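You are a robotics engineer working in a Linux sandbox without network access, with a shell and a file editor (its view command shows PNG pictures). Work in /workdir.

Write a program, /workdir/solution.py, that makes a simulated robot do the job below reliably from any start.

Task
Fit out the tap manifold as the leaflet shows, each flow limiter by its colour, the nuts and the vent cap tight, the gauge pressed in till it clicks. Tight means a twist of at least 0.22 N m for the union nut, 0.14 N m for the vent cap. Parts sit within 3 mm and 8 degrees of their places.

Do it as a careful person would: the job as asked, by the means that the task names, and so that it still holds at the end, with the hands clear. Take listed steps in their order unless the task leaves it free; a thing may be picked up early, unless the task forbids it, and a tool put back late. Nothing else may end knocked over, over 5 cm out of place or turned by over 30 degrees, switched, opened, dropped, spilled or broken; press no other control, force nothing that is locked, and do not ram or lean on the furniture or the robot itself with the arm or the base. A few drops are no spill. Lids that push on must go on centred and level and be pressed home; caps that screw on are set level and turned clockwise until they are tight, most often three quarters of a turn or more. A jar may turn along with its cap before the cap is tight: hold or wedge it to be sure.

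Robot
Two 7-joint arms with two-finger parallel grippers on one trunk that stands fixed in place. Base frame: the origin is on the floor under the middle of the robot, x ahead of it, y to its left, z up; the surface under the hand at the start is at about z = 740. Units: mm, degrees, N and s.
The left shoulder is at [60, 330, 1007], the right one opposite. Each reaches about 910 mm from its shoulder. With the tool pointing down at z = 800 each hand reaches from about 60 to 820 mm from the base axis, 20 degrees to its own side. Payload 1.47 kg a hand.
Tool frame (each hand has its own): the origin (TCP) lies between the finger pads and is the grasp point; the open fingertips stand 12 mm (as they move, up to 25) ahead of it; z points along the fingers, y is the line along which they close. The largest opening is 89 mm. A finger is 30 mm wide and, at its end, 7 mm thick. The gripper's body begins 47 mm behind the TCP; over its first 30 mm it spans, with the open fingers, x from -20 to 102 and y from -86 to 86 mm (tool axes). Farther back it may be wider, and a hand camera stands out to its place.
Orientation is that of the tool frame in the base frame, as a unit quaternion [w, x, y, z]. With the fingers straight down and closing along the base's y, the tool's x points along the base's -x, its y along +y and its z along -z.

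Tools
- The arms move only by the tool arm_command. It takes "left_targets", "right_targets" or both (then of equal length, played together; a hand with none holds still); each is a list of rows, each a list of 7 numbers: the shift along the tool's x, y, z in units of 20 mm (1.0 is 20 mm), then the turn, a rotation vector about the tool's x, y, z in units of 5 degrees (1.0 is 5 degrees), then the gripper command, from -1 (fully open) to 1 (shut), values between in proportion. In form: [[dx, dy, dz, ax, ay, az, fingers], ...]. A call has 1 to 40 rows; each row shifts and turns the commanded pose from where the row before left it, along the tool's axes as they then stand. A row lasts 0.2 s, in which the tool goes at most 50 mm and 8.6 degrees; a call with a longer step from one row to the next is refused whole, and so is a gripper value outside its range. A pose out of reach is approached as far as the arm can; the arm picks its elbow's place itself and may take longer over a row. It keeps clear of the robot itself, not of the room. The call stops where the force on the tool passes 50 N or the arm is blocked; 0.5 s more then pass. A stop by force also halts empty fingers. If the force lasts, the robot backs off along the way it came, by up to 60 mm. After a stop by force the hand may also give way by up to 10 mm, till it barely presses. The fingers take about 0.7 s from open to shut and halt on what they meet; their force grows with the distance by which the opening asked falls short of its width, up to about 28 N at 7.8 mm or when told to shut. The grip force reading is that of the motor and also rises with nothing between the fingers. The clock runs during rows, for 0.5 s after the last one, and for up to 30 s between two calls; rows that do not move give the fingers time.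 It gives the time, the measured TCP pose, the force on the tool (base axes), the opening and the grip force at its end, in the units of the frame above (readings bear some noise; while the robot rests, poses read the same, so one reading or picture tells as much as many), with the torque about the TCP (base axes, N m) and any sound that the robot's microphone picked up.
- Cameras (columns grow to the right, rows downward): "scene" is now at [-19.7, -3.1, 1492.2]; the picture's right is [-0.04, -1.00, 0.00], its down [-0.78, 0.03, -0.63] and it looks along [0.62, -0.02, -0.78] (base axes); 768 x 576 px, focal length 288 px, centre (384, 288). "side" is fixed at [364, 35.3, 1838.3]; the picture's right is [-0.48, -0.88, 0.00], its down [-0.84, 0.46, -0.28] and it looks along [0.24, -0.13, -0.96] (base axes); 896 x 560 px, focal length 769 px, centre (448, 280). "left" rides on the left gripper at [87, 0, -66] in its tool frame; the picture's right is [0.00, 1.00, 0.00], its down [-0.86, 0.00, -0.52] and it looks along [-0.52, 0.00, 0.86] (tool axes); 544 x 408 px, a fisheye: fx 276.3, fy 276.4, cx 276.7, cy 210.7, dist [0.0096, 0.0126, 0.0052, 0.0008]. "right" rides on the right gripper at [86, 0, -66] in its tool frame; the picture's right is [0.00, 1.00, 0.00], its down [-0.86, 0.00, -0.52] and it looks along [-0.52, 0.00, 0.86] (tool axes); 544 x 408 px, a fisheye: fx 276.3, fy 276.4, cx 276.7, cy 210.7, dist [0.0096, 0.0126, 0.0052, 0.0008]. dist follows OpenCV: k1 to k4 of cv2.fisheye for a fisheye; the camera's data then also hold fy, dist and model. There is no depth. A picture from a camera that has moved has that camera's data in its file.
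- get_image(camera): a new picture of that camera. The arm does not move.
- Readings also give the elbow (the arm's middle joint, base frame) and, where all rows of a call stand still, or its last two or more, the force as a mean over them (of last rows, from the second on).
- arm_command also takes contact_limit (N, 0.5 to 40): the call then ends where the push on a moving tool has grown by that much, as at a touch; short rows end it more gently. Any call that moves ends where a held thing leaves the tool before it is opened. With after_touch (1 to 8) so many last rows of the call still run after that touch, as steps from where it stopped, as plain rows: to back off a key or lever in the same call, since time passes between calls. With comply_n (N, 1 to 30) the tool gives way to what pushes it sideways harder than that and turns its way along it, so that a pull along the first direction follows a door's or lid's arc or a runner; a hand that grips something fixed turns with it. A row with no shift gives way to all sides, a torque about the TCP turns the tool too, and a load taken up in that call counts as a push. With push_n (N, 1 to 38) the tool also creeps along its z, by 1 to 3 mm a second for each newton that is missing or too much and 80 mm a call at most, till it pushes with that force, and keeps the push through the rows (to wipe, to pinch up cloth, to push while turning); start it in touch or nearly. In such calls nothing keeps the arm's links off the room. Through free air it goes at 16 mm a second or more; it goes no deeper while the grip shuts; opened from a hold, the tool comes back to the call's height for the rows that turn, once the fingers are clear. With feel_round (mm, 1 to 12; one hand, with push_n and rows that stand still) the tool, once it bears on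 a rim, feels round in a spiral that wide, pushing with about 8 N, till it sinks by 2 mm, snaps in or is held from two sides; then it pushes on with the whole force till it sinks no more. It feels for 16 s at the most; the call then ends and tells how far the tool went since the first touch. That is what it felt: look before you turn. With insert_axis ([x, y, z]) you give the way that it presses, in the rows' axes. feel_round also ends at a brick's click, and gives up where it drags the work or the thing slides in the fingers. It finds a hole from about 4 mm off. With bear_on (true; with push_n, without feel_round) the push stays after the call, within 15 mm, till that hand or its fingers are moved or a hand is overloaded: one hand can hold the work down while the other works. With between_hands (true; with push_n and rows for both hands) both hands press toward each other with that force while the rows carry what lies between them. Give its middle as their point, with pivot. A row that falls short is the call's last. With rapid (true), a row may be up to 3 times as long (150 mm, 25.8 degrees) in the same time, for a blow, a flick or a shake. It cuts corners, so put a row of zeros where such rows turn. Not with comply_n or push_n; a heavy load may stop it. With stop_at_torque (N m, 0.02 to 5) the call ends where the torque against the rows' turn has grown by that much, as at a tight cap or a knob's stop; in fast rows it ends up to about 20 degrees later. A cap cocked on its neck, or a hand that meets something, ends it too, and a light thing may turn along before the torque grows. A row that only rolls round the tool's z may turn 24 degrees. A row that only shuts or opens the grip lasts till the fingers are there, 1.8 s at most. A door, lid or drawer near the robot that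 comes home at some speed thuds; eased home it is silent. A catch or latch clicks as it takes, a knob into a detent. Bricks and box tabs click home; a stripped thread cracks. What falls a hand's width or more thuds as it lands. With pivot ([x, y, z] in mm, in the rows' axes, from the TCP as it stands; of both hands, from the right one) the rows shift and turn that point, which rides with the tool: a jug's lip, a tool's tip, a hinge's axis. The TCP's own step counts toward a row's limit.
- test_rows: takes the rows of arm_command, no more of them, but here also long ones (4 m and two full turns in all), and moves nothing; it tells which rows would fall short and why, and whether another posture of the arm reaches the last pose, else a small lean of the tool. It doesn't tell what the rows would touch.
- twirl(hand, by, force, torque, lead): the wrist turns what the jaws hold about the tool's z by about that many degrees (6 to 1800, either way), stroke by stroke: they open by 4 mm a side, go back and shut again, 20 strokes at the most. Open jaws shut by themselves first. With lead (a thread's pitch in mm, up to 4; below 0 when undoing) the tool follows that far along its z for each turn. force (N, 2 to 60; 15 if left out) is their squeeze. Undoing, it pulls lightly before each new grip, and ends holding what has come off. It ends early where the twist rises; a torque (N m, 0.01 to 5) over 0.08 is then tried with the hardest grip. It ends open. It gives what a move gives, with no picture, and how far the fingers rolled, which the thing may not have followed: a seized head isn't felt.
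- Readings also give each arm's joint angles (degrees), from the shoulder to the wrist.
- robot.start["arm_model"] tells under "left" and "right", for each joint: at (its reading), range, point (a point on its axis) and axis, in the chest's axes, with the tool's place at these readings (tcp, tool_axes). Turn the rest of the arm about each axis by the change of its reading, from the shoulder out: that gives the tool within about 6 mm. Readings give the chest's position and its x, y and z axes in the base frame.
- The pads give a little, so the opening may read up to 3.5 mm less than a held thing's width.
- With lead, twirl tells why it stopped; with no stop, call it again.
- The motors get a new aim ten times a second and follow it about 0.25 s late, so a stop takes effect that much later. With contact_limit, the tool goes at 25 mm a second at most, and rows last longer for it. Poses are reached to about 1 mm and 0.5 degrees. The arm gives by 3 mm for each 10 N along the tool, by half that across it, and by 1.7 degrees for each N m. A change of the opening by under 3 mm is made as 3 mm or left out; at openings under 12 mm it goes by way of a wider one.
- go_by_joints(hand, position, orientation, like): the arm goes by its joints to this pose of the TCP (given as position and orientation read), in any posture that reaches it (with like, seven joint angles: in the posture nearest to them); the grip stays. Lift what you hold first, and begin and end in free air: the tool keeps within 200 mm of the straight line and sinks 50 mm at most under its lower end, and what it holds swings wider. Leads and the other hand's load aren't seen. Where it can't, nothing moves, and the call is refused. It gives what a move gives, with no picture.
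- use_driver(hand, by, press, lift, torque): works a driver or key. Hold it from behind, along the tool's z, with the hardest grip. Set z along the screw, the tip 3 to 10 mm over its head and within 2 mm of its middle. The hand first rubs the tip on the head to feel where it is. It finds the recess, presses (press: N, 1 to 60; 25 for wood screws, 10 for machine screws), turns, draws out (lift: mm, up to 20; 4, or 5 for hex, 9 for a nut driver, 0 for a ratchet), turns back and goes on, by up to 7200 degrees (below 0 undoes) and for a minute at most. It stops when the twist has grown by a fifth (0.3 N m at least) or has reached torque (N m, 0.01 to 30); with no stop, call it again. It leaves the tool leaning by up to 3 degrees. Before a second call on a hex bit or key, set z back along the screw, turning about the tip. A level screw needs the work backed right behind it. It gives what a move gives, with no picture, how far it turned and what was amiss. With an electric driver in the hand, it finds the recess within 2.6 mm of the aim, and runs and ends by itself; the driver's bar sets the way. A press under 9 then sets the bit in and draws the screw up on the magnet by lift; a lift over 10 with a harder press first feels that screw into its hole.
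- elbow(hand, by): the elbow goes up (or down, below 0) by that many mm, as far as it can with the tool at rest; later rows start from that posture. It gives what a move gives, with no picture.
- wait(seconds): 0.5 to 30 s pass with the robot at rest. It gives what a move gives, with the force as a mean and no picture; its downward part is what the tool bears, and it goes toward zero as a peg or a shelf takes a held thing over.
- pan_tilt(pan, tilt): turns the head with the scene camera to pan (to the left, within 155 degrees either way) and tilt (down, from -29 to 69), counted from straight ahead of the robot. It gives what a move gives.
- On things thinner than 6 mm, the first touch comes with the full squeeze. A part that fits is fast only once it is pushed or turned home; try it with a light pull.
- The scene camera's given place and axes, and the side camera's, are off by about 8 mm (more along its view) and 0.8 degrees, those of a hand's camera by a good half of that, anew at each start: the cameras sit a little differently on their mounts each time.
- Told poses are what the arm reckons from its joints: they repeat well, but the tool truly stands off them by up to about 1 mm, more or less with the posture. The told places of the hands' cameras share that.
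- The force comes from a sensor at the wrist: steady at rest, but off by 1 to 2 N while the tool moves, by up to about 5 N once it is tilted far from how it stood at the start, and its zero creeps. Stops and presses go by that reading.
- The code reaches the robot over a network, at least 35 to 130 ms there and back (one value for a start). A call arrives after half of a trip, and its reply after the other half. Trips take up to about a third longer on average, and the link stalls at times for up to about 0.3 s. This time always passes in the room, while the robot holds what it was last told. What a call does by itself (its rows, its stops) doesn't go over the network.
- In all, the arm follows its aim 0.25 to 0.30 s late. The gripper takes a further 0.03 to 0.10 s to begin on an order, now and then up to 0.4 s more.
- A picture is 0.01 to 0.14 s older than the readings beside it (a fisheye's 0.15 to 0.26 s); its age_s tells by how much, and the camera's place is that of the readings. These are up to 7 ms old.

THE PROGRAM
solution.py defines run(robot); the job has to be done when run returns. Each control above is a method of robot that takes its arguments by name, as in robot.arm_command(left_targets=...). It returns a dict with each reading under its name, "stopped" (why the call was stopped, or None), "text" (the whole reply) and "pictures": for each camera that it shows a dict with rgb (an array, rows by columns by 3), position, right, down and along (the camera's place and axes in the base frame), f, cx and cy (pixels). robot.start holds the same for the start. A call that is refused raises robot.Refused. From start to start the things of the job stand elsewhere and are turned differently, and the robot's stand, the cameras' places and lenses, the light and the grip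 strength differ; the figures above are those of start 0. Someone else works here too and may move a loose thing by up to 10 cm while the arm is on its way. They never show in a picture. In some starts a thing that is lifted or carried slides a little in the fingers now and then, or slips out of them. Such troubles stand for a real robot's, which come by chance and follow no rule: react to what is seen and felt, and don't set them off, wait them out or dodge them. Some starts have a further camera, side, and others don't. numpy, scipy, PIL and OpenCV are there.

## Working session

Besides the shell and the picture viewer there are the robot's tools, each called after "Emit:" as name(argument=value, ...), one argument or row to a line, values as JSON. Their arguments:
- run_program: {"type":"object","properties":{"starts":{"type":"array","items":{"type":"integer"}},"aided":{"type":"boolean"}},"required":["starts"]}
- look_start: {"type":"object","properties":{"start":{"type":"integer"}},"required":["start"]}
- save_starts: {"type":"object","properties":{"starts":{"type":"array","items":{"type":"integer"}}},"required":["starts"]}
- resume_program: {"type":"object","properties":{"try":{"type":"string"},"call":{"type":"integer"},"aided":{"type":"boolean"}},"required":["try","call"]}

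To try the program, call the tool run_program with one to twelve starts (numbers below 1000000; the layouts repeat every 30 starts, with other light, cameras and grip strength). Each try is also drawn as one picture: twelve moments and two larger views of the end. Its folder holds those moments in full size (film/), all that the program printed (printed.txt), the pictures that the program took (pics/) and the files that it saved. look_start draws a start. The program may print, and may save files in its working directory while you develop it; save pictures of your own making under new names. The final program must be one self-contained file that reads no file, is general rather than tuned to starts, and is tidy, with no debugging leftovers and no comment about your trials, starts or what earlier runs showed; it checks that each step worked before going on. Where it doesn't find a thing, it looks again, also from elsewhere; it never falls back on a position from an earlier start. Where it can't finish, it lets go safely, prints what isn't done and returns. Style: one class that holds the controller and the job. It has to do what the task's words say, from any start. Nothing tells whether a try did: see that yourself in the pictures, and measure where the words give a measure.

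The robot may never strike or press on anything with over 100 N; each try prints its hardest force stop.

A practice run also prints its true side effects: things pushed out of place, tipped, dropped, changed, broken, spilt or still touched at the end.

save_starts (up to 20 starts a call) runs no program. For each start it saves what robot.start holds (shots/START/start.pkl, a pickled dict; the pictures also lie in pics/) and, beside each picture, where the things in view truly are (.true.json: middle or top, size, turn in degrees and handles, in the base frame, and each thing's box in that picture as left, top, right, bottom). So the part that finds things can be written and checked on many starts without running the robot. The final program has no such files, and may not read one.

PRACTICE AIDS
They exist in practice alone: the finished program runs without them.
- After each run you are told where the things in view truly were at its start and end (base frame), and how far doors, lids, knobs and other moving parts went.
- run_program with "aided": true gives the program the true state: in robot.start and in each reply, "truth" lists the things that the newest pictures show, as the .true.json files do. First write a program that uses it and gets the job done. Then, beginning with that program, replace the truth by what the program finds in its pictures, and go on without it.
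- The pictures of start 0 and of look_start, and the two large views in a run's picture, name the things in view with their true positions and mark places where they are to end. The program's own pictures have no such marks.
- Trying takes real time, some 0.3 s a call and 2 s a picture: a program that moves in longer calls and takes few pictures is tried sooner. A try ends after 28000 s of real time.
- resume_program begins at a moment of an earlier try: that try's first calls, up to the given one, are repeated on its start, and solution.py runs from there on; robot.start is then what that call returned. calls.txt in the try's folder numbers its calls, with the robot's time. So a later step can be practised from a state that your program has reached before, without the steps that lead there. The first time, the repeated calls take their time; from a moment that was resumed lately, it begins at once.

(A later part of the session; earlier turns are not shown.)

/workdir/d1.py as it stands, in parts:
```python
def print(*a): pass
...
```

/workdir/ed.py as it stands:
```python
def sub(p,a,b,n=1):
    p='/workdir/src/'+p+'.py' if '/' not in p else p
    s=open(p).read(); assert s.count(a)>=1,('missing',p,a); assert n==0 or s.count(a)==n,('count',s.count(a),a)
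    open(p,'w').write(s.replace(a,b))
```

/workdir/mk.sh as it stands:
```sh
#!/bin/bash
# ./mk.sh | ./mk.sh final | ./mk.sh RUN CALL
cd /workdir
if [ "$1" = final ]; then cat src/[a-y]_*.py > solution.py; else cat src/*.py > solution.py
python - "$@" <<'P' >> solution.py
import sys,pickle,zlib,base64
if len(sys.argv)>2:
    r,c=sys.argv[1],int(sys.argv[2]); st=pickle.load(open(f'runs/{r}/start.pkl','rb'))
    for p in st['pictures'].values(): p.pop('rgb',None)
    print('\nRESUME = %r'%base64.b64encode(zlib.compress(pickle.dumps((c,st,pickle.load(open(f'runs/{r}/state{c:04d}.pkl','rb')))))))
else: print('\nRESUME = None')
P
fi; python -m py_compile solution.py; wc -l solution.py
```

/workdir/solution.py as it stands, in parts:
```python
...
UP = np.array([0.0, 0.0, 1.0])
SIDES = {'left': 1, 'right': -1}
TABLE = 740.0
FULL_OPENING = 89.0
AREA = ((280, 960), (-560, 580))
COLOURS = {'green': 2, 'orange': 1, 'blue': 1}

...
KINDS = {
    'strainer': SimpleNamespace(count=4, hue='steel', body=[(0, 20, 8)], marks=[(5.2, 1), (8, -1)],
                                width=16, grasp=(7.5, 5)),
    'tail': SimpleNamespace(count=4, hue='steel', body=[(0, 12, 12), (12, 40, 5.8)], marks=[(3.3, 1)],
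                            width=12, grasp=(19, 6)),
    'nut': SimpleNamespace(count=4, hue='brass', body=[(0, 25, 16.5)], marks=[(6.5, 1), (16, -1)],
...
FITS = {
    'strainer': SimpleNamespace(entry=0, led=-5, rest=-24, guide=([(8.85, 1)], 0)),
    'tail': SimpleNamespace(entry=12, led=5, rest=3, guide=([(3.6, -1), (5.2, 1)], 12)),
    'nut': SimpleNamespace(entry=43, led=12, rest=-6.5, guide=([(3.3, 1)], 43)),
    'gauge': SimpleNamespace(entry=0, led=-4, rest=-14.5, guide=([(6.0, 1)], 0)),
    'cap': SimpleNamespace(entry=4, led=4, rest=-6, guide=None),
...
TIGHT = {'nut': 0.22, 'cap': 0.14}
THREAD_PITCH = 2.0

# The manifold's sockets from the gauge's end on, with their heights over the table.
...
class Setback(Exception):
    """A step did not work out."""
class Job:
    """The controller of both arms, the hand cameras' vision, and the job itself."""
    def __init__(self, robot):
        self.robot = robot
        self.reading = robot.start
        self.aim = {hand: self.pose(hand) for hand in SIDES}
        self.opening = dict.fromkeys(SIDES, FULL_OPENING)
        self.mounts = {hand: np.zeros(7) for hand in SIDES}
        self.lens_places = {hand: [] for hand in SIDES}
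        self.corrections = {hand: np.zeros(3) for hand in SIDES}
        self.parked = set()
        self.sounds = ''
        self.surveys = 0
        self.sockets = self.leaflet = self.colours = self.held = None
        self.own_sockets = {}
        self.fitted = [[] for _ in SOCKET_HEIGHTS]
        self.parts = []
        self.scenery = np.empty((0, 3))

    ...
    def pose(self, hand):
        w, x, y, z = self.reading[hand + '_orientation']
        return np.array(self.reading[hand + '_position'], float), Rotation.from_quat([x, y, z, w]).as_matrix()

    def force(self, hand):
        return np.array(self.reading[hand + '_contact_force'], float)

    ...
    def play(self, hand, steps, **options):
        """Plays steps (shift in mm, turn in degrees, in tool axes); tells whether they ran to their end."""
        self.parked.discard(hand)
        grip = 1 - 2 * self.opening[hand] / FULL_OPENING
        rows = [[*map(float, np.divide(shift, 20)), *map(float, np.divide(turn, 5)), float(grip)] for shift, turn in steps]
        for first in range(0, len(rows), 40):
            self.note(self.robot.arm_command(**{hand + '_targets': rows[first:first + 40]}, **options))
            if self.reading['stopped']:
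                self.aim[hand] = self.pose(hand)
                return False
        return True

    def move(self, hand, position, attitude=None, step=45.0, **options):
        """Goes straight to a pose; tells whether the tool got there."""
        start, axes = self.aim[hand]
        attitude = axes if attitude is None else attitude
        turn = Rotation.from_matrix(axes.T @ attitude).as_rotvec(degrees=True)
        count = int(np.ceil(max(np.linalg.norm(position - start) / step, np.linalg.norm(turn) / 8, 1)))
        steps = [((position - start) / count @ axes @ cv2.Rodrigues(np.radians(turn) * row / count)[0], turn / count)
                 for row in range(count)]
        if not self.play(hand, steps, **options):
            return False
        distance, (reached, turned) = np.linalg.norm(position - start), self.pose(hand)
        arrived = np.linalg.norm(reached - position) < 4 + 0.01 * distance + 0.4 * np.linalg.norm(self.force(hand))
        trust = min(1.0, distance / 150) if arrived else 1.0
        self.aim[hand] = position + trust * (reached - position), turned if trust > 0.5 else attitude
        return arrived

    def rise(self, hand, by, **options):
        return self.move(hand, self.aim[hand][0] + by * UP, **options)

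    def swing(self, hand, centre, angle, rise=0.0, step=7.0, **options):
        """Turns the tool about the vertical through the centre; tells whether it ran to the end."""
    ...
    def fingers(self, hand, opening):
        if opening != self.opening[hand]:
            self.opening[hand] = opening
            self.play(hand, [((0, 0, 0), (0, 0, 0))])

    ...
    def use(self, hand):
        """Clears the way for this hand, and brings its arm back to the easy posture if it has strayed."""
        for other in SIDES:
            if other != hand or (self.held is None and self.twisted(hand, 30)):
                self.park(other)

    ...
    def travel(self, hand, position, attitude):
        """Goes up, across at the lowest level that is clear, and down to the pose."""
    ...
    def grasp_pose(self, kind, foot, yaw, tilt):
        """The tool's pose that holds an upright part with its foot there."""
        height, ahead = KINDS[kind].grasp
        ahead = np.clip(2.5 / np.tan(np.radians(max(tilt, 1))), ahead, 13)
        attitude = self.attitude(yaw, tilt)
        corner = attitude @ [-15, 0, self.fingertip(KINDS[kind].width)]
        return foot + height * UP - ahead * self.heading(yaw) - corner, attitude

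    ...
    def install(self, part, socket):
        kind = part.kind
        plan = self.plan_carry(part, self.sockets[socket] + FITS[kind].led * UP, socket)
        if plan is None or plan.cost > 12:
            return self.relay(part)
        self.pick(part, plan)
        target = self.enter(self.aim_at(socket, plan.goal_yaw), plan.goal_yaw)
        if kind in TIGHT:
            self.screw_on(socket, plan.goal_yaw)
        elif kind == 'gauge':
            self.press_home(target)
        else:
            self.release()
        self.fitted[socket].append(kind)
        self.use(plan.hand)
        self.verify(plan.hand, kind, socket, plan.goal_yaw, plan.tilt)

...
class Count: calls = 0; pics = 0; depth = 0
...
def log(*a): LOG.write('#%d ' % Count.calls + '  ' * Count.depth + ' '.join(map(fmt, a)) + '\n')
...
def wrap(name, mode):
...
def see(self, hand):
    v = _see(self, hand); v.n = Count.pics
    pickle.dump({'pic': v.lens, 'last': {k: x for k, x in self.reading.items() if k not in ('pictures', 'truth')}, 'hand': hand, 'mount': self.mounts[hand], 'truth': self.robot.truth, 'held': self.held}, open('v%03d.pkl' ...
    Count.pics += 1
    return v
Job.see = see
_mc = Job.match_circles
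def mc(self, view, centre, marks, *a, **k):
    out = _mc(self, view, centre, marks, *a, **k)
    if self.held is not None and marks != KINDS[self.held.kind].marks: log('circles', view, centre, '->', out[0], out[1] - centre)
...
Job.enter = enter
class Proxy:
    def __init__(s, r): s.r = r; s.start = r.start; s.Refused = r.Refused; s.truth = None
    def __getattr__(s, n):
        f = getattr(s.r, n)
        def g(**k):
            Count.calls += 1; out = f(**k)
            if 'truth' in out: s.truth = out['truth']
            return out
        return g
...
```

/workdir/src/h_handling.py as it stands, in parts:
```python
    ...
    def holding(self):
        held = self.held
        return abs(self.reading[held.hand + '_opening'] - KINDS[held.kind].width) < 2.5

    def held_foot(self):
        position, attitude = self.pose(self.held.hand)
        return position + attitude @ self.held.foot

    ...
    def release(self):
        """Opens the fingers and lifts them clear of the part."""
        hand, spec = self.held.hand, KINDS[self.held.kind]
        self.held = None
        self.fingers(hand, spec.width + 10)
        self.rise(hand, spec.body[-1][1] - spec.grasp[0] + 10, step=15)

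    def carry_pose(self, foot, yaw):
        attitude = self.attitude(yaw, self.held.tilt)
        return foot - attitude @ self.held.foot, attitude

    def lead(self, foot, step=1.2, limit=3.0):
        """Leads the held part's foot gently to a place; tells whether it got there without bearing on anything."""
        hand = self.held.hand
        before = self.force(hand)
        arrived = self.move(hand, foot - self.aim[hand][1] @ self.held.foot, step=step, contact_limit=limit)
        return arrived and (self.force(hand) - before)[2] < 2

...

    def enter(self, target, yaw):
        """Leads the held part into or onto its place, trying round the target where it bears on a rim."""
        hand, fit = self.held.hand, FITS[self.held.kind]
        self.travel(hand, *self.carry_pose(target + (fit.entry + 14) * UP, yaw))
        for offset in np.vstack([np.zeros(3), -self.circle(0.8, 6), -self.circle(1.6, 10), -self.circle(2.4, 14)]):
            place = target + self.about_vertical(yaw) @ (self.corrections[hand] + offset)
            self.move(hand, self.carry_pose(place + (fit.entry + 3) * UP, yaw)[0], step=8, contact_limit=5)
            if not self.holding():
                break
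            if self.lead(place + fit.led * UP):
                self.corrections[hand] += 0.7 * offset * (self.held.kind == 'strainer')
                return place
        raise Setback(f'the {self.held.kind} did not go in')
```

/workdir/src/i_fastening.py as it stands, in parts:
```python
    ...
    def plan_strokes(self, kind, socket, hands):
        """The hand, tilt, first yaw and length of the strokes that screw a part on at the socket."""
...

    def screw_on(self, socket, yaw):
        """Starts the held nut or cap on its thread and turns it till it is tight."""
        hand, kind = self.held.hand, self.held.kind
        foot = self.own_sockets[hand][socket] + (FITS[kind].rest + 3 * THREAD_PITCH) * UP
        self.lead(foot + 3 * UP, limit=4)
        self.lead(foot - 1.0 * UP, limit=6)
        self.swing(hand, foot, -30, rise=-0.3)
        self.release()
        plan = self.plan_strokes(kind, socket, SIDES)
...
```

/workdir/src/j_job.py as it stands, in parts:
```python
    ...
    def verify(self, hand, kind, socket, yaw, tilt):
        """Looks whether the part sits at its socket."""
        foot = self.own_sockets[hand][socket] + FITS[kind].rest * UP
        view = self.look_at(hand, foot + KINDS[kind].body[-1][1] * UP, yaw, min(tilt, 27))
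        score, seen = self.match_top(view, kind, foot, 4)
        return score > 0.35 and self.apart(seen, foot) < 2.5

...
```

```bash
cd /workdir; python - <<'E'
from ed import sub
import re
s=open('src/h_handling.py').read()
s=s[:s.index("    def enter(self")]+'''    def enter(self, target, yaw):
        """Leads the held part into or onto its place, feeling round where it bears on a rim; gives that place."""
        hand, fit = self.held.hand, FITS[self.held.kind]
        self.travel(hand, *self.carry_pose(target + (fit.entry + 14) * UP, yaw))
        self.move(hand, self.carry_pose(target + (fit.entry + 3) * UP, yaw)[0], step=8, contact_limit=4)
        if not self.lead(target + fit.led * UP) and self.held_foot()[2] > target[2] + fit.led + 1:
            self.play(hand, [STILL] * 2, push_n=5, feel_round=4, insert_axis=(-UP @ self.aim[hand][1]).tolist())
            self.aim[hand] = self.pose(hand)
        foot = self.held_foot()
        if not self.holding() or foot[2] > target[2] + fit.led + 2:
            raise Setback(f'the {self.held.kind} did not go in')
        return np.append(foot[:2], target[2])
'''
open('src/h_handling.py','w').write(s)
sub('a_head',"        self.corrections = {hand: np.zeros(3) for hand in SIDES}\n","")
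sub('a_head',"FULL_OPENING = 89.0\n","FULL_OPENING = 89.0\nSTILL = ((0, 0, 0), (0, 0, 0))\n")
sub('e_arms',"self.play(hand, [((0, 0, 0), (0, 0, 0))])","self.play(hand, [STILL])")
sub('e_arms',"trust = min(1.0, distance / 150) if arrived else 1.0","trust = min(1.0, distance / 150 + np.linalg.norm(turn) / 30) if arrived else 1.0")
sub('e_arms',"""                self.aim[hand] = self.pose(hand)
                return False
        return True

    def move(self, hand, position, attitude=None, step=45.0, **options):
        \"\"\"Goes straight to a pose; tells whether the tool got there.\"\"\"
""","""                self.aim[hand] = self.pose(hand)
                if self.held is not None and not self.holding():
                    raise Setback(f'the {self.held.kind} slipped out of the fingers')
                return False
        return True

    def move(self, hand, position, attitude=None, step=None, **options):
        \"\"\"Goes straight to a pose, more slowly with a part in the hand; tells whether the tool got there.\"\"\"
        step = step or (45 if self.held is None else 22)
""")
s=open('src/i_fastening.py').read()
s=s[:s.index("    def screw_on(self")]+'''    def tighten(self, hand, centre, zero, need):
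        """Turns on in small steps till the twist, counted from the zero, is safely over the need; tells if it is."""
        for _ in range(14):
            self.swing(hand, centre, -2.5)
            if self.twist(hand, centre) - zero > need + TWIST_MARGIN:
                return True
        return False

    def screw_on(self, socket, place):
        """Starts the held nut or cap on its thread and turns it till it is tight."""
        hand, kind = self.held.hand, self.held.kind
        opening = KINDS[kind].width + 10
        foot = place + (FITS[kind].rest + THREAD_TURNS * THREAD_PITCH) * UP
        if self.held_foot()[2] > foot[2] + 3:
            self.lead(foot + 3 * UP, limit=4)
        self.lead(foot - 1.0 * UP, limit=6)
        self.swing(hand, foot, -30, rise=-0.3)
        self.release()
        plan = self.plan_strokes(kind, socket, SIDES)
        hand, foot = plan.hand, np.append(self.own_sockets[plan.hand][socket][:2], foot[2])
        self.use(hand)
        self.fingers(hand, opening)
        position, attitude = self.grasp_pose(kind, foot, plan.yaw, plan.tilt)
        self.travel(hand, position + 50 * UP, attitude)
        self.move(hand, position, step=10, contact_limit=6)
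        turned, tight = 30, False
        while not tight and turned < 360 * (THREAD_TURNS + 2):
            start = position - min(turned / 360, THREAD_TURNS) * THREAD_PITCH * UP
            self.move(hand, start, attitude)
            if np.linalg.norm(self.aim[hand][0] - start) > 1:
                self.move(hand, start, attitude)
            zero = self.twist(hand, foot)
            self.fingers(hand, 0)
            if not self.swing(hand, foot, -plan.stroke, rise=-0.3 - plan.stroke / 360 * THREAD_PITCH, step=6,
                              stop_at_torque=TIGHT[kind]):
                tight = self.tighten(hand, foot, zero, TIGHT[kind])
            twist = self.twist(hand, foot)
            turned -= Rotation.from_matrix(self.pose(hand)[1] @ attitude.T).as_rotvec(degrees=True)[2]
            self.fingers(hand, opening)
            tight = tight and twist - self.twist(hand, foot) > TIGHT[kind] + TWIST_MARGIN / 2
        self.rise(hand, 50, step=15)
        return tight, turned

    def press_home(self, place):
        """Presses the held gauge straight down till it clicks."""
        hand = self.held.hand
        before, self.sounds = self.force(hand), ''
        while 'snap' not in self.sounds and 'click' not in self.sounds:
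            push = self.force(hand) - before
            if push[2] > 36 or self.held_foot()[2] < place[2] - 25:
                raise Setback('the gauge did not click')
            self.move(hand, self.aim[hand][0] + 0.12 * push * [1, 1, 0] - 1.5 * UP)
        self.release()
'''
open('src/i_fastening.py','w').write(s)
sub('a_head',"THREAD_PITCH = 2.0\n","TWIST_MARGIN = 0.13\nTHREAD_PITCH, THREAD_TURNS = 2.0, 3\n")
sub('j_job',"self.screw_on(socket, plan.goal_yaw)","self.screw_on(socket, target)")
sub('z_dev',"""    Count.pics += 1
""","""    Count.pics += 1
    if self.held is not None and self.robot.truth:
        c = v.tool[0] + v.tool[1] @ (self.held.foot + self.held.axes[:, 2] * KINDS[self.held.kind].body[-1][1] / 2)
        t = min(self.robot.truth, key=lambda t: np.linalg.norm(c - t['centre']))
        if np.linalg.norm(c - t['centre']) < 25: log('TRUEHELD', v, t['name'], (t['centre'] - c) @ v.tool[1], 'tilt', t.get('tilt'))
""")
sub('z_dev',"class Proxy:","""_so = Job.screw_on
def so(self, *a):
    out = _so(self, *a); log('SCREWED', a[0], out); return out
Job.screw_on = so
for n in ('tighten',): wrap(n, 'out')
_ov = Job.overview
def ov(self):
    seen = {}
    _s = Job.see
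    def s2(self, hand):
        v = _s(self, hand)
        for t in self.robot.truth or []:
            if t.get('tilt', 0) > 5 or 742 < t['foot_top_z'][0] < 790: seen[t['name'] + str(t['centre'])] = t
        return v
    Job.see = s2
    try: return _ov(self)
    finally:
        Job.see = _s
        for t in seen.values(): log('ODD', t)
Job.overview = ov
class Proxy:""")
open('x2.py','w').write('''
_i2 = Job.install
def i2(self, part, socket):
    try: return _i2(self, part, socket)
    except Setback as e:
        if 'not where' in str(e) and getattr(self, 'dropped', 0):
            log('DEAD', socket); self.dropped = 0
            self.fitted[socket] += [k for k in ([] if socket in (0, 5) else ['strainer', self.colours[socket - 1], 'tail', 'nut']) + [part.kind] if k not in self.fitted[socket]]
            self.use('left'); return
        if 'slipped' in str(e): self.dropped = 1
        raise
Job.install = i2
''')
E
./mk.sh; cat x2.py >> solution.py
```

```text
1196 solution.py
```

Emit:
run_program(
  starts=[2,3,4,5,6,7,8,9],
  aided=true,
)

```text
start 2: the program ran to its end; ended at 1559 s after 1048 calls; force stops 0; side effects: none; picture: runs/020_start2/film.png
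truly, at the start (base frame, mm): mesh strainer middle [572.0, 203.0, 750.0], turned -109.0 degrees; green flow limiter middle [515.0, -168.0, 748.0], turned 128.0 degrees; hose tail middle [550.0, 64.0, 760.0], turned -85.0 degrees; mesh strainer middle [407.0, 99.0, 750.0], turned 165.0 degrees; orange flow limiter middle [578.0, -341.0, 748.0], turned -147.0 degrees; hose tail middle [351.0, 303.0, 760.0], turned 50.0 degrees; mesh strainer middle [454.0, -11.0, 750.0], turned 5.0 degrees; blue flow limiter middle [512.0, -127.0, 748.0], turned -107.0 degrees; hose tail middle [749.0, 264.0, 760.0], turned 75.0 degrees; mesh strainer middle [416.0, 1.0, 750.0], turned -135.0 degrees; green flow limiter middle [653.0, -300.0, 748.0], turned 67.0 degrees; hose tail middle [597.0, -39.0, 760.0], turned -174.0 degrees; union nut middle [538.0, -52.0, 752.0], turned -89.0 degrees; union nut middle [593.0, -164.0, 752.0], turned -55.0 degrees; union nut middle [685.0, -356.0, 752.0], turned 160.0 degrees; union nut middle [674.0, -436.0, 752.0], turned -47.0 degrees
truly, at the end (base frame, mm): mesh strainer middle [686.0, 109.0, 801.0], turned -130.0 degrees; green flow limiter middle [686.0, 110.0, 819.0], turned 155.0 degrees; hose tail middle [686.0, -23.0, 838.0], turned -99.0 degrees; mesh strainer middle [687.0, 43.0, 801.0], turned 124.0 degrees; orange flow limiter middle [686.0, 43.0, 819.0], turned -115.0 degrees; hose tail middle [686.0, 109.0, 838.0], turned 21.0 degrees; mesh strainer middle [686.0, -89.0, 801.0], turned -18.0 degrees; blue flow limiter middle [686.0, -23.0, 819.0], turned -104.0 degrees; hose tail middle [686.0, 43.0, 838.0], turned 54.0 degrees; mesh strainer middle [686.0, -23.0, 801.0], turned -162.0 degrees; green flow limiter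 middle [686.0, -89.0, 819.0], turned 86.0 degrees; hose tail middle [686.0, -89.0, 838.0], turned 178.0 degrees; union nut middle [686.0, 109.0, 821.0], turned -83.0 degrees; union nut middle [686.0, 43.0, 821.0], turned -54.0 degrees; union nut middle [686.0, -23.0, 821.0], turned 175.0 degrees; union nut middle [686.0, -89.0, 821.0], turned -28.0 degrees
Setback: the strainer was not gripped well
Setback: the tail is out of reach

start 3: the program ran to its end; ended at 1396 s after 890 calls; force stops 0; side effects: none; picture: runs/020_start3/film.png
truly, at the start (base frame, mm): mesh strainer middle [596.0, 316.0, 750.0], turned 48.0 degrees; green flow limiter middle [451.0, -175.0, 748.0], turned -18.0 degrees; hose tail middle [598.0, 102.0, 760.0], turned 151.0 degrees; mesh strainer middle [600.0, -29.0, 750.0], turned -47.0 degrees; orange flow limiter middle [635.0, -292.0, 748.0], turned -6.0 degrees; hose tail middle [455.0, 8.0, 760.0], turned 22.0 degrees; mesh strainer middle [510.0, 120.0, 750.0], turned -136.0 degrees; blue flow limiter middle [510.0, -223.0, 748.0], turned -13.0 degrees; hose tail middle [768.0, 48.0, 760.0], turned -74.0 degrees; mesh strainer middle [597.0, -120.0, 750.0], turned -157.0 degrees; green flow limiter middle [587.0, -310.0, 748.0], turned 94.0 degrees; hose tail middle [764.0, -141.0, 760.0], turned 76.0 degrees; union nut middle [531.0, -130.0, 752.0], turned -58.0 degrees; union nut middle [585.0, -199.0, 752.0], turned -111.0 degrees; union nut middle [681.0, -299.0, 752.0], turned -88.0 degrees; union nut middle [738.0, -444.0, 752.0], turned -105.0 degrees
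truly, at the end (base frame, mm): mesh strainer middle [686.0, 60.0, 801.0], turned 20.0 degrees; green flow limiter middle [687.0, 59.0, 819.0], turned 12.0 degrees; hose tail middle [687.0, 59.0, 838.0], turned 143.0 degrees; mesh strainer middle [686.0, -73.0, 801.0], turned -35.0 degrees; orange flow limiter middle [685.0, -7.0, 819.0], turned 16.0 degrees; hose tail middle [686.0, -73.0, 838.0], turned 13.0 degrees; mesh strainer middle [686.0, -7.0, 801.0], turned -158.0 degrees; blue flow limiter middle [686.0, -73.0, 819.0], turned 77.0 degrees; hose tail middle [686.0, -7.0, 838.0], turned -82.0 degrees; mesh strainer middle [686.0, -139.0, 801.0], turned -163.0 degrees; green flow limiter middle [686.0, -139.0, 819.0], turned 109.0 degrees; hose tail middle [686.0, -139.0, 838.0], turned 76.0 degrees; union nut middle [686.0, 59.0, 821.0], turned -48.0 degrees; union nut middle [686.0, -7.0, 821.0], turned -108.0 degrees; union nut middle [686.0, -73.0, 821.0], turned -78.0 degrees; union nut middle [686.0, -139.0, 821.0], turned -88.0 degrees

start 4: the program ran to its end; ended at 1386 s after 902 calls; force stops 0; side effects: none; picture: runs/020_start4/film.png
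truly, at the start (base frame, mm): mesh strainer middle [743.0, 107.0, 750.0], turned -41.0 degrees; green flow limiter middle [420.0, 3.0, 748.0], turned 18.0 degrees; hose tail middle [606.0, -23.0, 760.0], turned -92.0 degrees; mesh strainer middle [621.0, 46.0, 750.0], turned -88.0 degrees; orange flow limiter middle [418.0, -192.0, 748.0], turned 160.0 degrees; hose tail middle [530.0, 363.0, 760.0], turned -25.0 degrees; mesh strainer middle [572.0, 204.0, 750.0], turned 21.0 degrees; blue flow limiter middle [506.0, -75.0, 748.0], turned -115.0 degrees; hose tail middle [543.0, 267.0, 760.0], turned -108.0 degrees; mesh strainer middle [583.0, 27.0, 750.0], turned 49.0 degrees; green flow limiter middle [448.0, -105.0, 748.0], turned 75.0 degrees; hose tail middle [774.0, 59.0, 760.0], turned 24.0 degrees; union nut middle [513.0, 66.0, 752.0], turned 38.0 degrees; union nut middle [554.0, -87.0, 752.0], turned 167.0 degrees; union nut middle [551.0, -188.0, 752.0], turned 120.0 degrees; union nut middle [557.0, -276.0, 752.0], turned 58.0 degrees
truly, at the end (base frame, mm): mesh strainer middle [686.0, 94.0, 801.0], turned -52.0 degrees; green flow limiter middle [686.0, 159.0, 819.0], turned 45.0 degrees; hose tail middle [686.0, -38.0, 838.0], turned -88.0 degrees; mesh strainer middle [686.0, 27.0, 801.0], turned -90.0 degrees; orange flow limiter middle [687.0, 93.0, 819.0], turned -166.0 degrees; hose tail middle [687.0, 159.0, 838.0], turned -47.0 degrees; mesh strainer middle [686.0, 159.0, 801.0], turned 17.0 degrees; blue flow limiter middle [686.0, 28.0, 819.0], turned -111.0 degrees; hose tail middle [687.0, 94.0, 838.0], turned -121.0 degrees; mesh strainer middle [686.0, -39.0, 801.0], turned 49.0 degrees; green flow limiter middle [686.0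, -38.0, 819.0], turned 92.0 degrees; hose tail middle [686.0, 28.0, 838.0], turned 12.0 degrees; union nut middle [686.0, 159.0, 821.0], turned 15.0 degrees; union nut middle [686.0, 93.0, 821.0], turned -175.0 degrees; union nut middle [686.0, 27.0, 821.0], turned 129.0 degrees; union nut middle [686.0, -39.0, 821.0], turned 66.0 degrees

start 5: the program ran to its end; ended at 1431 s after 979 calls; force stops 0; side effects: none; picture: runs/020_start5/film.png
truly, at the start (base frame, mm): mesh strainer middle [608.0, 171.0, 750.0], turned 126.0 degrees; green flow limiter middle [503.0, 0.0, 748.0], turned 23.0 degrees; hose tail middle [469.0, 377.0, 760.0], turned -112.0 degrees; mesh strainer middle [438.0, 138.0, 750.0], turned -91.0 degrees; orange flow limiter middle [614.0, -320.0, 748.0], turned -144.0 degrees; hose tail middle [535.0, 354.0, 760.0], turned -65.0 degrees; mesh strainer middle [759.0, 170.0, 750.0], turned -139.0 degrees; blue flow limiter middle [515.0, -67.0, 748.0], turned -68.0 degrees; hose tail middle [617.0, 372.0, 760.0], turned 26.0 degrees; mesh strainer middle [792.0, 248.0, 750.0], turned 28.0 degrees; green flow limiter middle [534.0, -254.0, 748.0], turned 24.0 degrees; hose tail middle [519.0, 129.0, 760.0], turned 151.0 degrees; union nut middle [582.0, 51.0, 752.0], turned 148.0 degrees; union nut middle [585.0, -47.0, 752.0], turned 24.0 degrees; union nut middle [648.0, -191.0, 752.0], turned -68.0 degrees; union nut middle [677.0, -330.0, 752.0], turned 26.0 degrees
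truly, at the end (base frame, mm): mesh strainer middle [686.0, 93.0, 801.0], turned 123.0 degrees; green flow limiter middle [686.0, 160.0, 819.0], turned 44.0 degrees; hose tail middle [686.0, 160.0, 838.0], turned -136.0 degrees; mesh strainer middle [686.0, -38.0, 801.0], turned -126.0 degrees; orange flow limiter middle [686.0, 94.0, 819.0], turned -112.0 degrees; hose tail middle [686.0, 27.0, 838.0], turned -96.0 degrees; mesh strainer middle [686.0, 27.0, 801.0], turned -153.0 degrees; blue flow limiter middle [686.0, 28.0, 819.0], turned -57.0 degrees; hose tail middle [686.0, 94.0, 838.0], turned 0.0 degrees; mesh strainer middle [686.0, 159.0, 801.0], turned 25.0 degrees; green flow limiter middle [686.0, -39.0, 819.0], turned 39.0 degrees; hose tail middle [686.0, -38.0, 838.0], turned 142.0 degrees; union nut middle [686.0, 159.0, 821.0], turned 160.0 degrees; union nut middle [542.0, -76.0, 756.0], turned -27.0 degrees; union nut middle [686.0, 27.0, 821.0], turned -62.0 degrees; union nut middle [686.0, -39.0, 821.0], turned 40.0 degrees
Setback: the nut slipped out of the fingers
Setback: the gauge is not where it was

start 6: the program ran to its end; ended at 1344 s after 956 calls; force stops 0; side effects: none; picture: runs/020_start6/film.png
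truly, at the start (base frame, mm): mesh strainer middle [487.0, 49.0, 750.0], turned 157.0 degrees; green flow limiter middle [541.0, -14.0, 748.0], turned -117.0 degrees; hose tail middle [534.0, 140.0, 760.0], turned 97.0 degrees; mesh strainer middle [500.0, 217.0, 750.0], turned 28.0 degrees; orange flow limiter middle [520.0, -273.0, 748.0], turned -146.0 degrees; hose tail middle [780.0, 254.0, 760.0], turned 134.0 degrees; mesh strainer middle [614.0, 371.0, 750.0], turned 145.0 degrees; blue flow limiter middle [593.0, -124.0, 748.0], turned 27.0 degrees; hose tail middle [768.0, -98.0, 760.0], turned 95.0 degrees; mesh strainer middle [619.0, 115.0, 750.0], turned -57.0 degrees; green flow limiter middle [408.0, -148.0, 748.0], turned -104.0 degrees; hose tail middle [543.0, 274.0, 760.0], turned 83.0 degrees; union nut middle [562.0, 45.0, 752.0], turned -49.0 degrees; union nut middle [582.0, -73.0, 752.0], turned -140.0 degrees; union nut middle [638.0, -227.0, 752.0], turned -95.0 degrees; union nut middle [574.0, -235.0, 752.0], turned -121.0 degrees
truly, at the end (base frame, mm): mesh strainer middle [686.0, -89.0, 801.0], turned 129.0 degrees; green flow limiter middle [686.0, 109.0, 819.0], turned -103.0 degrees; hose tail middle [686.0, -23.0, 838.0], turned 79.0 degrees; mesh strainer middle [686.0, 43.0, 801.0], turned 2.0 degrees; orange flow limiter middle [479.0, -219.0, 748.0], turned -148.0 degrees; hose tail middle [686.0, 109.0, 838.0], turned 122.0 degrees; mesh strainer middle [686.0, 109.0, 801.0], turned 53.0 degrees; blue flow limiter middle [686.0, -23.0, 819.0], turned 37.0 degrees; hose tail middle [686.0, -90.0, 838.0], turned 98.0 degrees; mesh strainer middle [686.0, -22.0, 801.0], turned -57.0 degrees; green flow limiter middle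 [686.0, -89.0, 819.0], turned -111.0 degrees; hose tail middle [543.0, 274.0, 760.0], turned 83.0 degrees; union nut middle [561.0, 47.0, 752.0], turned -50.0 degrees; union nut middle [686.0, 109.0, 821.0], turned -139.0 degrees; union nut middle [686.0, -23.0, 821.0], turned -102.0 degrees; union nut middle [578.0, 14.0, 756.0], turned 97.0 degrees
Setback: the strainer is not where it was
Setback: the orange slipped out of the fingers
Setback: the nut slipped out of the fingers

start 7: the program ran to its end; ended at 1485 s after 984 calls; force stops 0; side effects: none; picture: runs/020_start7/film.png
truly, at the start (base frame, mm): mesh strainer middle [636.0, 333.0, 750.0], turned 7.0 degrees; green flow limiter middle [554.0, -2.0, 748.0], turned -51.0 degrees; hose tail middle [555.0, 466.0, 760.0], turned 155.0 degrees; mesh strainer middle [543.0, 345.0, 750.0], turned 110.0 degrees; orange flow limiter middle [373.0, -137.0, 748.0], turned -130.0 degrees; hose tail middle [469.0, 118.0, 760.0], turned -52.0 degrees; mesh strainer middle [595.0, 355.0, 750.0], turned -78.0 degrees; blue flow limiter middle [483.0, -72.0, 748.0], turned -23.0 degrees; hose tail middle [578.0, 301.0, 760.0], turned 132.0 degrees; mesh strainer middle [758.0, -69.0, 750.0], turned 169.0 degrees; green flow limiter middle [500.0, -189.0, 748.0], turned -154.0 degrees; hose tail middle [532.0, 233.0, 760.0], turned 120.0 degrees; union nut middle [546.0, 71.0, 752.0], turned 101.0 degrees; union nut middle [564.0, -51.0, 752.0], turned -69.0 degrees; union nut middle [574.0, -186.0, 752.0], turned 153.0 degrees; union nut middle [604.0, -246.0, 752.0], turned 10.0 degrees
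truly, at the end (base frame, mm): mesh strainer middle [686.0, 27.0, 801.0], turned -20.0 degrees; green flow limiter middle [686.0, 160.0, 819.0], turned -5.0 degrees; hose tail middle [686.0, 160.0, 838.0], turned 128.0 degrees; mesh strainer middle [686.0, 93.0, 801.0], turned 88.0 degrees; hose tail middle [686.0, -39.0, 838.0], turned -56.0 degrees; mesh strainer middle [686.0, 159.0, 801.0], turned -97.0 degrees; blue flow limiter middle [686.0, 28.0, 819.0], turned -5.0 degrees; hose tail middle [686.0, 93.0, 838.0], turned 114.0 degrees; mesh strainer middle [686.0, -39.0, 801.0], turned -167.0 degrees; green flow limiter middle [686.0, -39.0, 819.0], turned -133.0 degrees; hose tail middle [686.0, 28.0, 838.0], turned 103.0 degrees; union nut middle [686.0, 159.0, 821.0], turned 103.0 degrees; union nut middle [686.0, 93.0, 821.0], turned -64.0 degrees; union nut middle [686.0, 27.0, 821.0], turned 161.0 degrees; union nut middle [686.0, -39.0, 821.0], turned 16.0 degrees; pressure gauge middle [686.0, 225.0, 813.0], turned 83.0 degrees
Setback: the strainer was not gripped well

start 8: the program ran to its end; ended at 1491 s after 988 calls; force stops 0; side effects: none; picture: runs/020_start8/film.png
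truly, at the start (base frame, mm): mesh strainer middle [472.0, 140.0, 750.0], turned -143.0 degrees; green flow limiter middle [464.0, -77.0, 748.0], turned -128.0 degrees; hose tail middle [590.0, 182.0, 760.0], turned -89.0 degrees; mesh strainer middle [762.0, 29.0, 750.0], turned -77.0 degrees; orange flow limiter middle [635.0, -374.0, 748.0], turned 157.0 degrees; hose tail middle [539.0, 281.0, 760.0], turned 72.0 degrees; mesh strainer middle [420.0, 248.0, 750.0], turned 158.0 degrees; blue flow limiter middle [506.0, -127.0, 748.0], turned 147.0 degrees; hose tail middle [581.0, 235.0, 760.0], turned 80.0 degrees; mesh strainer middle [598.0, 47.0, 750.0], turned 42.0 degrees; green flow limiter middle [497.0, -172.0, 748.0], turned 165.0 degrees; hose tail middle [522.0, 62.0, 760.0], turned 82.0 degrees; union nut middle [556.0, -49.0, 752.0], turned 104.0 degrees; union nut middle [562.0, -136.0, 752.0], turned -94.0 degrees; union nut middle [608.0, -247.0, 752.0], turned 0.0 degrees; union nut middle [622.0, -307.0, 752.0], turned 18.0 degrees
truly, at the end (base frame, mm): mesh strainer middle [686.0, 44.0, 801.0], turned -126.0 degrees; green flow limiter middle [687.0, 109.0, 819.0], turned -101.0 degrees; hose tail middle [686.0, -22.0, 838.0], turned -105.0 degrees; mesh strainer middle [686.0, -89.0, 801.0], turned -90.0 degrees; orange flow limiter middle [686.0, 43.0, 819.0], turned -167.0 degrees; hose tail middle [687.0, 109.0, 838.0], turned 57.0 degrees; mesh strainer middle [686.0, 109.0, 801.0], turned 163.0 degrees; blue flow limiter middle [686.0, -23.0, 819.0], turned 162.0 degrees; hose tail middle [686.0, 44.0, 838.0], turned 65.0 degrees; mesh strainer middle [686.0, -23.0, 801.0], turned 53.0 degrees; green flow limiter middle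 [686.0, -88.0, 819.0], turned 167.0 degrees; hose tail middle [686.0, -88.0, 838.0], turned 61.0 degrees; union nut middle [686.0, 109.0, 821.0], turned 113.0 degrees; union nut middle [686.0, 43.0, 821.0], turned -88.0 degrees; union nut middle [686.0, -23.0, 821.0], turned 6.0 degrees; union nut middle [686.0, -89.0, 821.0], turned 24.0 degrees
Setback: the nut slipped out of the fingers

start 9: the program ran to its end; ended at 822 s after 652 calls; force stops 0; side effects: mf limiter3 is still touched; picture: runs/020_start9/film.png
truly, at the start (base frame, mm): mesh strainer middle [596.0, 172.0, 750.0], turned 48.0 degrees; green flow limiter middle [505.0, 49.0, 748.0], turned -109.0 degrees; hose tail middle [578.0, 389.0, 760.0], turned -163.0 degrees; mesh strainer middle [511.0, 417.0, 750.0], turned 41.0 degrees; orange flow limiter middle [487.0, -252.0, 748.0], turned 60.0 degrees; hose tail middle [794.0, 56.0, 760.0], turned -154.0 degrees; mesh strainer middle [628.0, -16.0, 750.0], turned -112.0 degrees; blue flow limiter middle [521.0, -165.0, 748.0], turned -59.0 degrees; hose tail middle [484.0, -114.0, 760.0], turned 97.0 degrees; mesh strainer middle [553.0, 94.0, 750.0], turned -151.0 degrees; green flow limiter middle [477.0, -207.0, 748.0], turned -108.0 degrees; hose tail middle [819.0, 318.0, 760.0], turned 85.0 degrees; union nut middle [576.0, -99.0, 752.0], turned -88.0 degrees; union nut middle [574.0, -182.0, 752.0], turned -30.0 degrees; union nut middle [594.0, -243.0, 752.0], turned -152.0 degrees; union nut middle [691.0, -328.0, 752.0], turned 37.0 degrees
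truly, at the end (base frame, mm): mesh strainer middle [687.0, 109.0, 801.0], turned 53.0 degrees; green flow limiter middle [588.0, 142.0, 748.0], turned -46.0 degrees; hose tail middle [578.0, 389.0, 760.0], turned -163.0 degrees; mesh strainer middle [685.0, 175.0, 816.0], turned 21.0 degrees; orange flow limiter middle [686.0, 43.0, 819.0], turned 113.0 degrees; hose tail middle [794.0, 56.0, 760.0], turned -154.0 degrees; mesh strainer middle [567.0, -9.0, 748.0], turned 96.0 degrees; blue flow limiter middle [685.0, 109.0, 819.0], turned -31.0 degrees; hose tail middle [484.0, -114.0, 760.0], turned 97.0 degrees; mesh strainer middle [686.0, 43.0, 801.0], turned -162.0 degrees; green flow limiter middle [398.0, 469.0, 974.0], turned -33.0 degrees; hose tail middle [819.0, 318.0, 760.0], turned 85.0 degrees; union nut middle [576.0, -99.0, 752.0], turned -88.0 degrees; union nut middle [574.0, -182.0, 752.0], turned -30.0 degrees; union nut middle [594.0, -243.0, 752.0], turned -152.0 degrees; union nut middle [691.0, -328.0, 752.0], turned 37.0 degrees
Setback: the strainer slipped out of the fingers
Setback: the strainer is not where it was
Setback: the place for the green does not look right
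Setback: the place for the green does not look right
Setback: the green slipped out of the fingers
Setback: the place for the green does not look right
Not done: the place for the green does not look right
```

```bash
cd /workdir; cat > sm.sh <<'E'
#!/bin/bash
for r in runs/$1*; do echo "== $r $(ls -l --time-style=+%T $r/start.pkl $r/log.txt | awk '{print $6}' | tr '\n' ' ')"; grep "SETBACK install\|SETBACK overview\|ODD\|DEAD\|Error\|relay {\|verify.*False" $r/log.txt | grep -v "verify.* nut" | cut -c1-170; grep SCREWED $r/log.txt | awk '{printf "%s%s ", $4,$5}'; echo; grep TRUEHELD $r/log.txt | python -c "
import sys,re
for l in sys.stdin:
    m=re.search(r'\[(.*)\] tilt (.*)',l); v=[float(x) for x in m[1].split()]
    if max(map(abs,v))>2.8 or float(m[2])>1: print(l.strip())
"; done
E
chmod +x sm.sh; ./sm.sh 020
```

```text
== runs/020_start2 14:38:18 14:17:11 
#206   SETBACK install the strainer was not gripped well
#430   relay {kind=tail foot=[676.  422.4 740. ] score=0.31}
#430   SETBACK install the tail is out of reach
(True1088.69) (True1107.80) (True1089.19) (True1084.94) (True1079.76) 
== runs/020_start3 14:37:00 14:17:24 
(True1091.18) (True1085.90) (True1085.34) (True1081.64) (True1080.11) 
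== runs/020_start4 14:36:14 14:18:03 
(True1087.27) (True1105.07) (True1083.80) (True1135.87) (True1106.95) 
== runs/020_start5 14:36:46 14:18:09 
#605   SETBACK install the nut slipped out of the fingers
#667 ODD {'name': 'union nut', 'centre': [542.0, -76.0, 756.0], 'size': [34.0, 32.0, 25.0], 'yaw': -27.0, 'tilt': 90, 'foot_top_z': [735.0, 777.0]}
#757   SETBACK install the nut is not where it was
#757 DEAD 2
#766   SETBACK install the gauge is not where it was
#829 ODD {'name': 'union nut', 'centre': [542.0, -76.0, 756.0], 'size': [34.0, 32.0, 25.0], 'yaw': -27.0, 'tilt': 90, 'foot_top_z': [735.0, 777.0]}
(True1087.72) (True1093.67) (True1099.45) (True1078.02) 
== runs/020_start6 14:35:48 14:17:19 
#149   SETBACK install the strainer is not where it was
#364   SETBACK install the orange slipped out of the fingers
#427 ODD {'name': 'orange flow limiter', 'centre': [479.0, -219.0, 748.0], 'size': [16.0, 16.0, 16.0], 'yaw': -148.0, 'tilt': 90, 'foot_top_z': [738.0, 758.0]}
#438   SETBACK install the orange is not where it was
#438 DEAD 2
#732   SETBACK install the nut slipped out of the fingers
#797 ODD {'name': 'orange flow limiter', 'centre': [479.0, -219.0, 748.0], 'size': [16.0, 16.0, 16.0], 'yaw': -148.0, 'tilt': 90, 'foot_top_z': [738.0, 758.0]}
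#797 ODD {'name': 'union nut', 'centre': [578.0, 14.0, 756.0], 'size': [34.0, 32.0, 25.0], 'yaw': 97.0, 'tilt': 90, 'foot_top_z': [733.0, 779.0]}
#808   SETBACK install the nut is not where it was
#808 DEAD 4
(True1114.40) (True1105.19) (True1084.84) 
== runs/020_start7 14:37:28 14:17:24 
#126   SETBACK install the strainer was not gripped well
(True1103.35) (True1086.41) (True1101.18) (True1084.24) (True1130.83) 
== runs/020_start8 14:37:50 14:18:10 
#458   SETBACK install the nut slipped out of the fingers
(True1092.29) (True1084.73) (True1085.74) (True1107.96) (True1083.66) 
== runs/020_start9 14:28:00 14:18:13 
#127   SETBACK install the strainer slipped out of the fingers
#190 ODD {'name': 'mesh strainer', 'centre': [567.0, -9.0, 748.0], 'size': [16.0, 16.0, 20.0], 'yaw': 96.0, 'tilt': 91, 'foot_top_z': [738.0, 758.0]}
#225   SETBACK install the strainer is not where it was
#225 DEAD 1
#233   SETBACK install the strainer is not where it was
#293 ODD {'name': 'mesh strainer', 'centre': [567.0, -9.0, 748.0], 'size': [16.0, 16.0, 20.0], 'yaw': 96.0, 'tilt': 91, 'foot_top_z': [738.0, 758.0]}
#344   verify left strainer 4 -13.89 15 -> False
#384   SETBACK install the place for the green does not look right
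#450 ODD {'name': 'mesh strainer', 'centre': [685.0, 175.0, 816.0], 'size': [16.0, 16.0, 20.0], 'yaw': 21.0, 'tilt': 20, 'foot_top_z': [804.0, 828.0]}
#450 ODD {'name': 'mesh strainer', 'centre': [567.0, -9.0, 748.0], 'size': [16.0, 16.0, 20.0], 'yaw': 96.0, 'tilt': 91, 'foot_top_z': [738.0, 758.0]}
#467   SETBACK install the place for the green does not look right
#533 ODD {'name': 'mesh strainer', 'centre': [685.0, 175.0, 816.0], 'size': [16.0, 16.0, 20.0], 'yaw': 21.0, 'tilt': 20, 'foot_top_z': [804.0, 828.0]}
#533 ODD {'name': 'mesh strainer', 'centre': [567.0, -9.0, 748.0], 'size': [16.0, 16.0, 20.0], 'yaw': 96.0, 'tilt': 91, 'foot_top_z': [738.0, 758.0]}
#548   SETBACK install the green slipped out of the fingers
#609 ODD {'name': 'green flow limiter', 'centre': [588.0, 142.0, 748.0], 'size': [16.0, 16.0, 16.0], 'yaw': -46.0, 'tilt': 90, 'foot_top_z': [737.0, 759.0]}
#609 ODD {'name': 'mesh strainer', 'centre': [685.0, 175.0, 816.0], 'size': [16.0, 16.0, 20.0], 'yaw': 21.0, 'tilt': 20, 'foot_top_z': [804.0, 828.0]}
#609 ODD {'name': 'mesh strainer', 'centre': [567.0, -9.0, 748.0], 'size': [16.0, 16.0, 20.0], 'yaw': 96.0, 'tilt': 91, 'foot_top_z': [738.0, 758.0]}
#650   SETBACK install the place for the green does not look right

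#626     TRUEHELD v151 orange flow limiter [-1.   0.  -0.6] tilt 3
```

```bash
cd /workdir; for s in 5 6 8 9; do echo == $s; grep -B8 "SETBACK install.*slipped" runs/020_start$s/log.txt | grep "fingers .* 0 ->\|aim_at [0-9]\|enter \[\|slipped" | grep -v "SETBACK aim\|SETBACK ent"| cut -c1-90;  grep -A1 "SETBACK install.*slipped" runs/020_start$s/log.txt | grep free_spot| cut -c1-90; done; grep "find_man\|calibrate\|find_leaf" runs/020_start9/log.txt | cut -c1-200; grep stock runs/020_start2/log.txt | cut -c1-700;  grep stock runs/020_start5/log.txt | cut -c1-700| tail -2; sed -n '/^#757 DEAD/,/^#766/p' runs/020_start5/log.txt | cut -c1-200; grep "^#45[0-9]\|^#52[0-9]" runs/020_start8/log.txt | cut -c1-300
```

```text
== 5
#601     fingers left 0 -> None [583.3 -45.3 774.2] e[-0.   0.   0.6] F[0.1, -0.1, -0.2] T
#603   aim_at 2 -20.67
#605   SETBACK install the nut slipped out of the fingers
#605 free_spot [622.7 106.9 873.6] -> [490. 100. 740.]
== 6
#360     fingers right 0 -> None [ 517.5 -272.8  773.8] e[-0.2  0.1 -0.2] F[-0.4, 0.2, 0.6
#362   aim_at 2 30.79
#364   SETBACK install the orange slipped out of the fingers
#728     fingers right 0 -> None [ 572.2 -235.1  773.8] e[0.3 0.5 0.2] F[-0.3, 1.0, 1.1] T
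#730   aim_at 4 21.05
#732   SETBACK install the nut slipped out of the fingers
#364 free_spot [ 542.5 -211.3  830.6] -> [ 490. -100.  740.]
#732 free_spot [ 623.8 -112.7  872.7] -> [ 550. -100.  740.]
== 8
#455     fingers right 0 -> None [ 622.5 -306.8  773.7] e[0.9 0.1 0.2] F[0.0, -0.3, -1.3] 
#457   aim_at 4 21.06
#458   SETBACK install the nut slipped out of the fingers
#458 free_spot [ 622.3 -306.5  821.5] -> [ 470. -100.  740.]
== 9
#124     fingers right 0 -> None [627.1 -15.9 775.4] e[-0.3 -0.1 -0.1] F[-0.1, -0.1, -0.4]
#126   aim_at 1 26.06
#127   SETBACK install the strainer slipped out of the fingers
#544     fingers left 0 -> None [548.5  99.4 773.9] e[-0.  -0.3 -0.1] F[-0.1, 0.6, 1.2] T[
#546   aim_at 4 -13.89
#548   SETBACK install the green slipped out of the fingers
#127 free_spot [628.7 -15.7 829.4] -> [450. -20. 740.]
#548 free_spot [596.9 155.  830.5] -> [550. 100. 740.]
#64 find_manifold L18 -> [[690.  -89.  806.5] [690.  -23.  815. ] [690.   43.  815. ] [690.  109.  815. ] [690.  175.  815. ] [690.  241.  804. ]]
#64 find_leaflet L18 -> [835. -26.   0.]
#84 calibrate right [ 1.62  2.62 -9.07 -0.04  0.14 -0.31  0.01] [[687.7 -88.6 806.5] [687.6 241.4 804. ]]
#106 calibrate left [ 2.09 -3.67  9.71 -0.62 -0.46  0.01  0.16] [[687.1 -89.7 806.5] [687.2 240.3 804. ]]
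#106 find_leaflet L28 -> [832. -26.   0.]
#104 stock 4055 str[455.1 -11.3]0.84 str[572.6 204. ]0.83 str[416.2   1.1]0.79 str[407.3  99.3]0.78 tai[597.3 -39.6]0.84 tai[551.   65.2]0.79 tai[750.1 264.3]0.78 tai[350.3 302.9]0.68 nut[ 674.8 -435.7]0.83 nut[538.6 -52.9]0.80 nut[ 686.4 -356.7]0.80 nut[ 593.8 -164.5]0.79 gau[696.1 291.4]0.77 cap[ 721.4 -241.8]0.79 gre[ 516.6 -167.8]0.91 gre[ 654.3 -300.7]0.88 ora[ 579.2 -340.8]0.89 blu[ 513.1 -127. ]0.90
#269 stock 4247 str[434.4 158.2]0.80 tai[597.2 -39.3]0.85 tai[550.8  64.5]0.83 tai[750.1 264.5]0.76 tai[676.  422.4]0.31 nut[ 674.9 -436.4]0.83 nut[ 594.2 -164.7]0.83 nut[ 686.1 -356.3]0.82 nut[538.9 -52.8]0.80 gau[696.4 291.4]0.79 cap[ 721.5 -241.8]0.79 gre[ 516.3 -167.8]0.89 gre[ 653.9 -300.4]0.88 ora[ 578.8 -340.7]0.87 blu[ 512.5 -126.2]0.88
#491 stock 3664 tai[596.8 -39.5]0.77 tai[550.9  64.2]0.76 tai[350.1 303. ]0.63 nut[ 593.2 -164.4]0.83 nut[ 675.  -435.9]0.82 nut[ 686.3 -356.5]0.81 nut[538.6 -52.8]0.81 gau[696.4 290.9]0.79 cap[ 721.6 -241.8]0.78
#667 stock 8408 nut[582.8  52.2]0.79 nut[542.6 -76.1]0.77 gau[562.  529.6]0.70 cap[ 527.6 -170.5]0.77
#829 stock 7922 gau[886. 299.]0.71 cap[ 527.8 -170.5]0.80
#757 DEAD 2
#757 install {kind=gauge foot=[562.  529.6 740. ] score=0.70} 0
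#757   plan_carry {kind=gauge foot=[562.  529.6 740. ] score=0.70} [687.  225.6 802.5] 0 -> {cost=1.04 hand=left tilt=15 yaw=69.67 goal_yaw=-9.46}
#757   pick {kind=gauge foot=[562.  529.6 740. ] score=0.70} {cost=1.04 hand=left tilt=15 yaw=69.67 goal_yaw=-9.46}
#762     match_top v111 gauge [557.  544.6 740. ] 3 -> (0.10 [554.3 544.4 740. ])
#766     match_top v112 gauge [557.7 544.6 740. ] 3 -> (0.12 [554.9 546.3 740. ])
#451     match_top v77 nut [ 623.1 -306.8  740. ] 3 -> (0.86 [ 622.6 -306.9  740. ])
#451     confirm {kind=nut foot=[ 622.6 -306.9  740. ] score=0.78} {cost=0.02 hand=right tilt=15 yaw=2.28 goal_yaw=21.06} -> True
#455     fingers right 0 -> None [ 622.5 -306.8  773.7] e[0.9 0.1 0.2] F[0.0, -0.3, -1.3] T[0.05, -0.08, 0.03] op34.0 
#457     match_top v78 nut [ 622.6 -306.4  740. ] 5 -> (0.53 [ 624.4 -306.1  740. ])
#457     seen_in_hand v78 -> (0.53 [ 1.7 -0.3  0.5])
#457   aim_at 4 21.06
#458     SETBACK aim_at the nut slipped out of the fingers
#458   SETBACK install the nut slipped out of the fingers
#458 free_spot [ 622.3 -306.5  821.5] -> [ 470. -100.  740.]
#458 overview
#520 stock 4616 nut[ 562.7 -135.2]0.81 nut[557.  -48.8]0.80 nut[ 617.  -308.5]0.76 nut[ 609.1 -246.1]0.75 gau[717.1 346.1]0.82 cap[ 775.4 -301. ]0.74
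#520 install {kind=nut foot=[ 617.  -308.5  740. ] score=0.76} 4
#520   plan_carry {kind=nut foot=[ 617.  -308.5  740. ] score=0.76} [686.6 -88.6 827. ] 4 -> {cost=0.00 hand=right tilt=15 yaw=2.19 goal_yaw=21.06}
#520   pick {kind=nut foot=[ 617.  -308.5  740. ] score=0.76} {cost=0.00 hand=right tilt=15 yaw=2.19 goal_yaw=21.06}
#525     match_top v97 nut [ 617.6 -309.5  740. ] 3 -> (0.85 [ 617.3 -309.4  740. ])
#525     confirm {kind=nut foot=[ 617.3 -309.4  740. ] score=0.76} {cost=0.00 hand=right tilt=15 yaw=2.19 goal_yaw=21.06} -> True
#529     fingers right 0 -> None [ 615.4 -309.5  773.4] e[-0.5 -0.1 -0.1] F[-0.2, -0.7, -1.1] T[0.12, -0.09, 0.03] op34.0 
```

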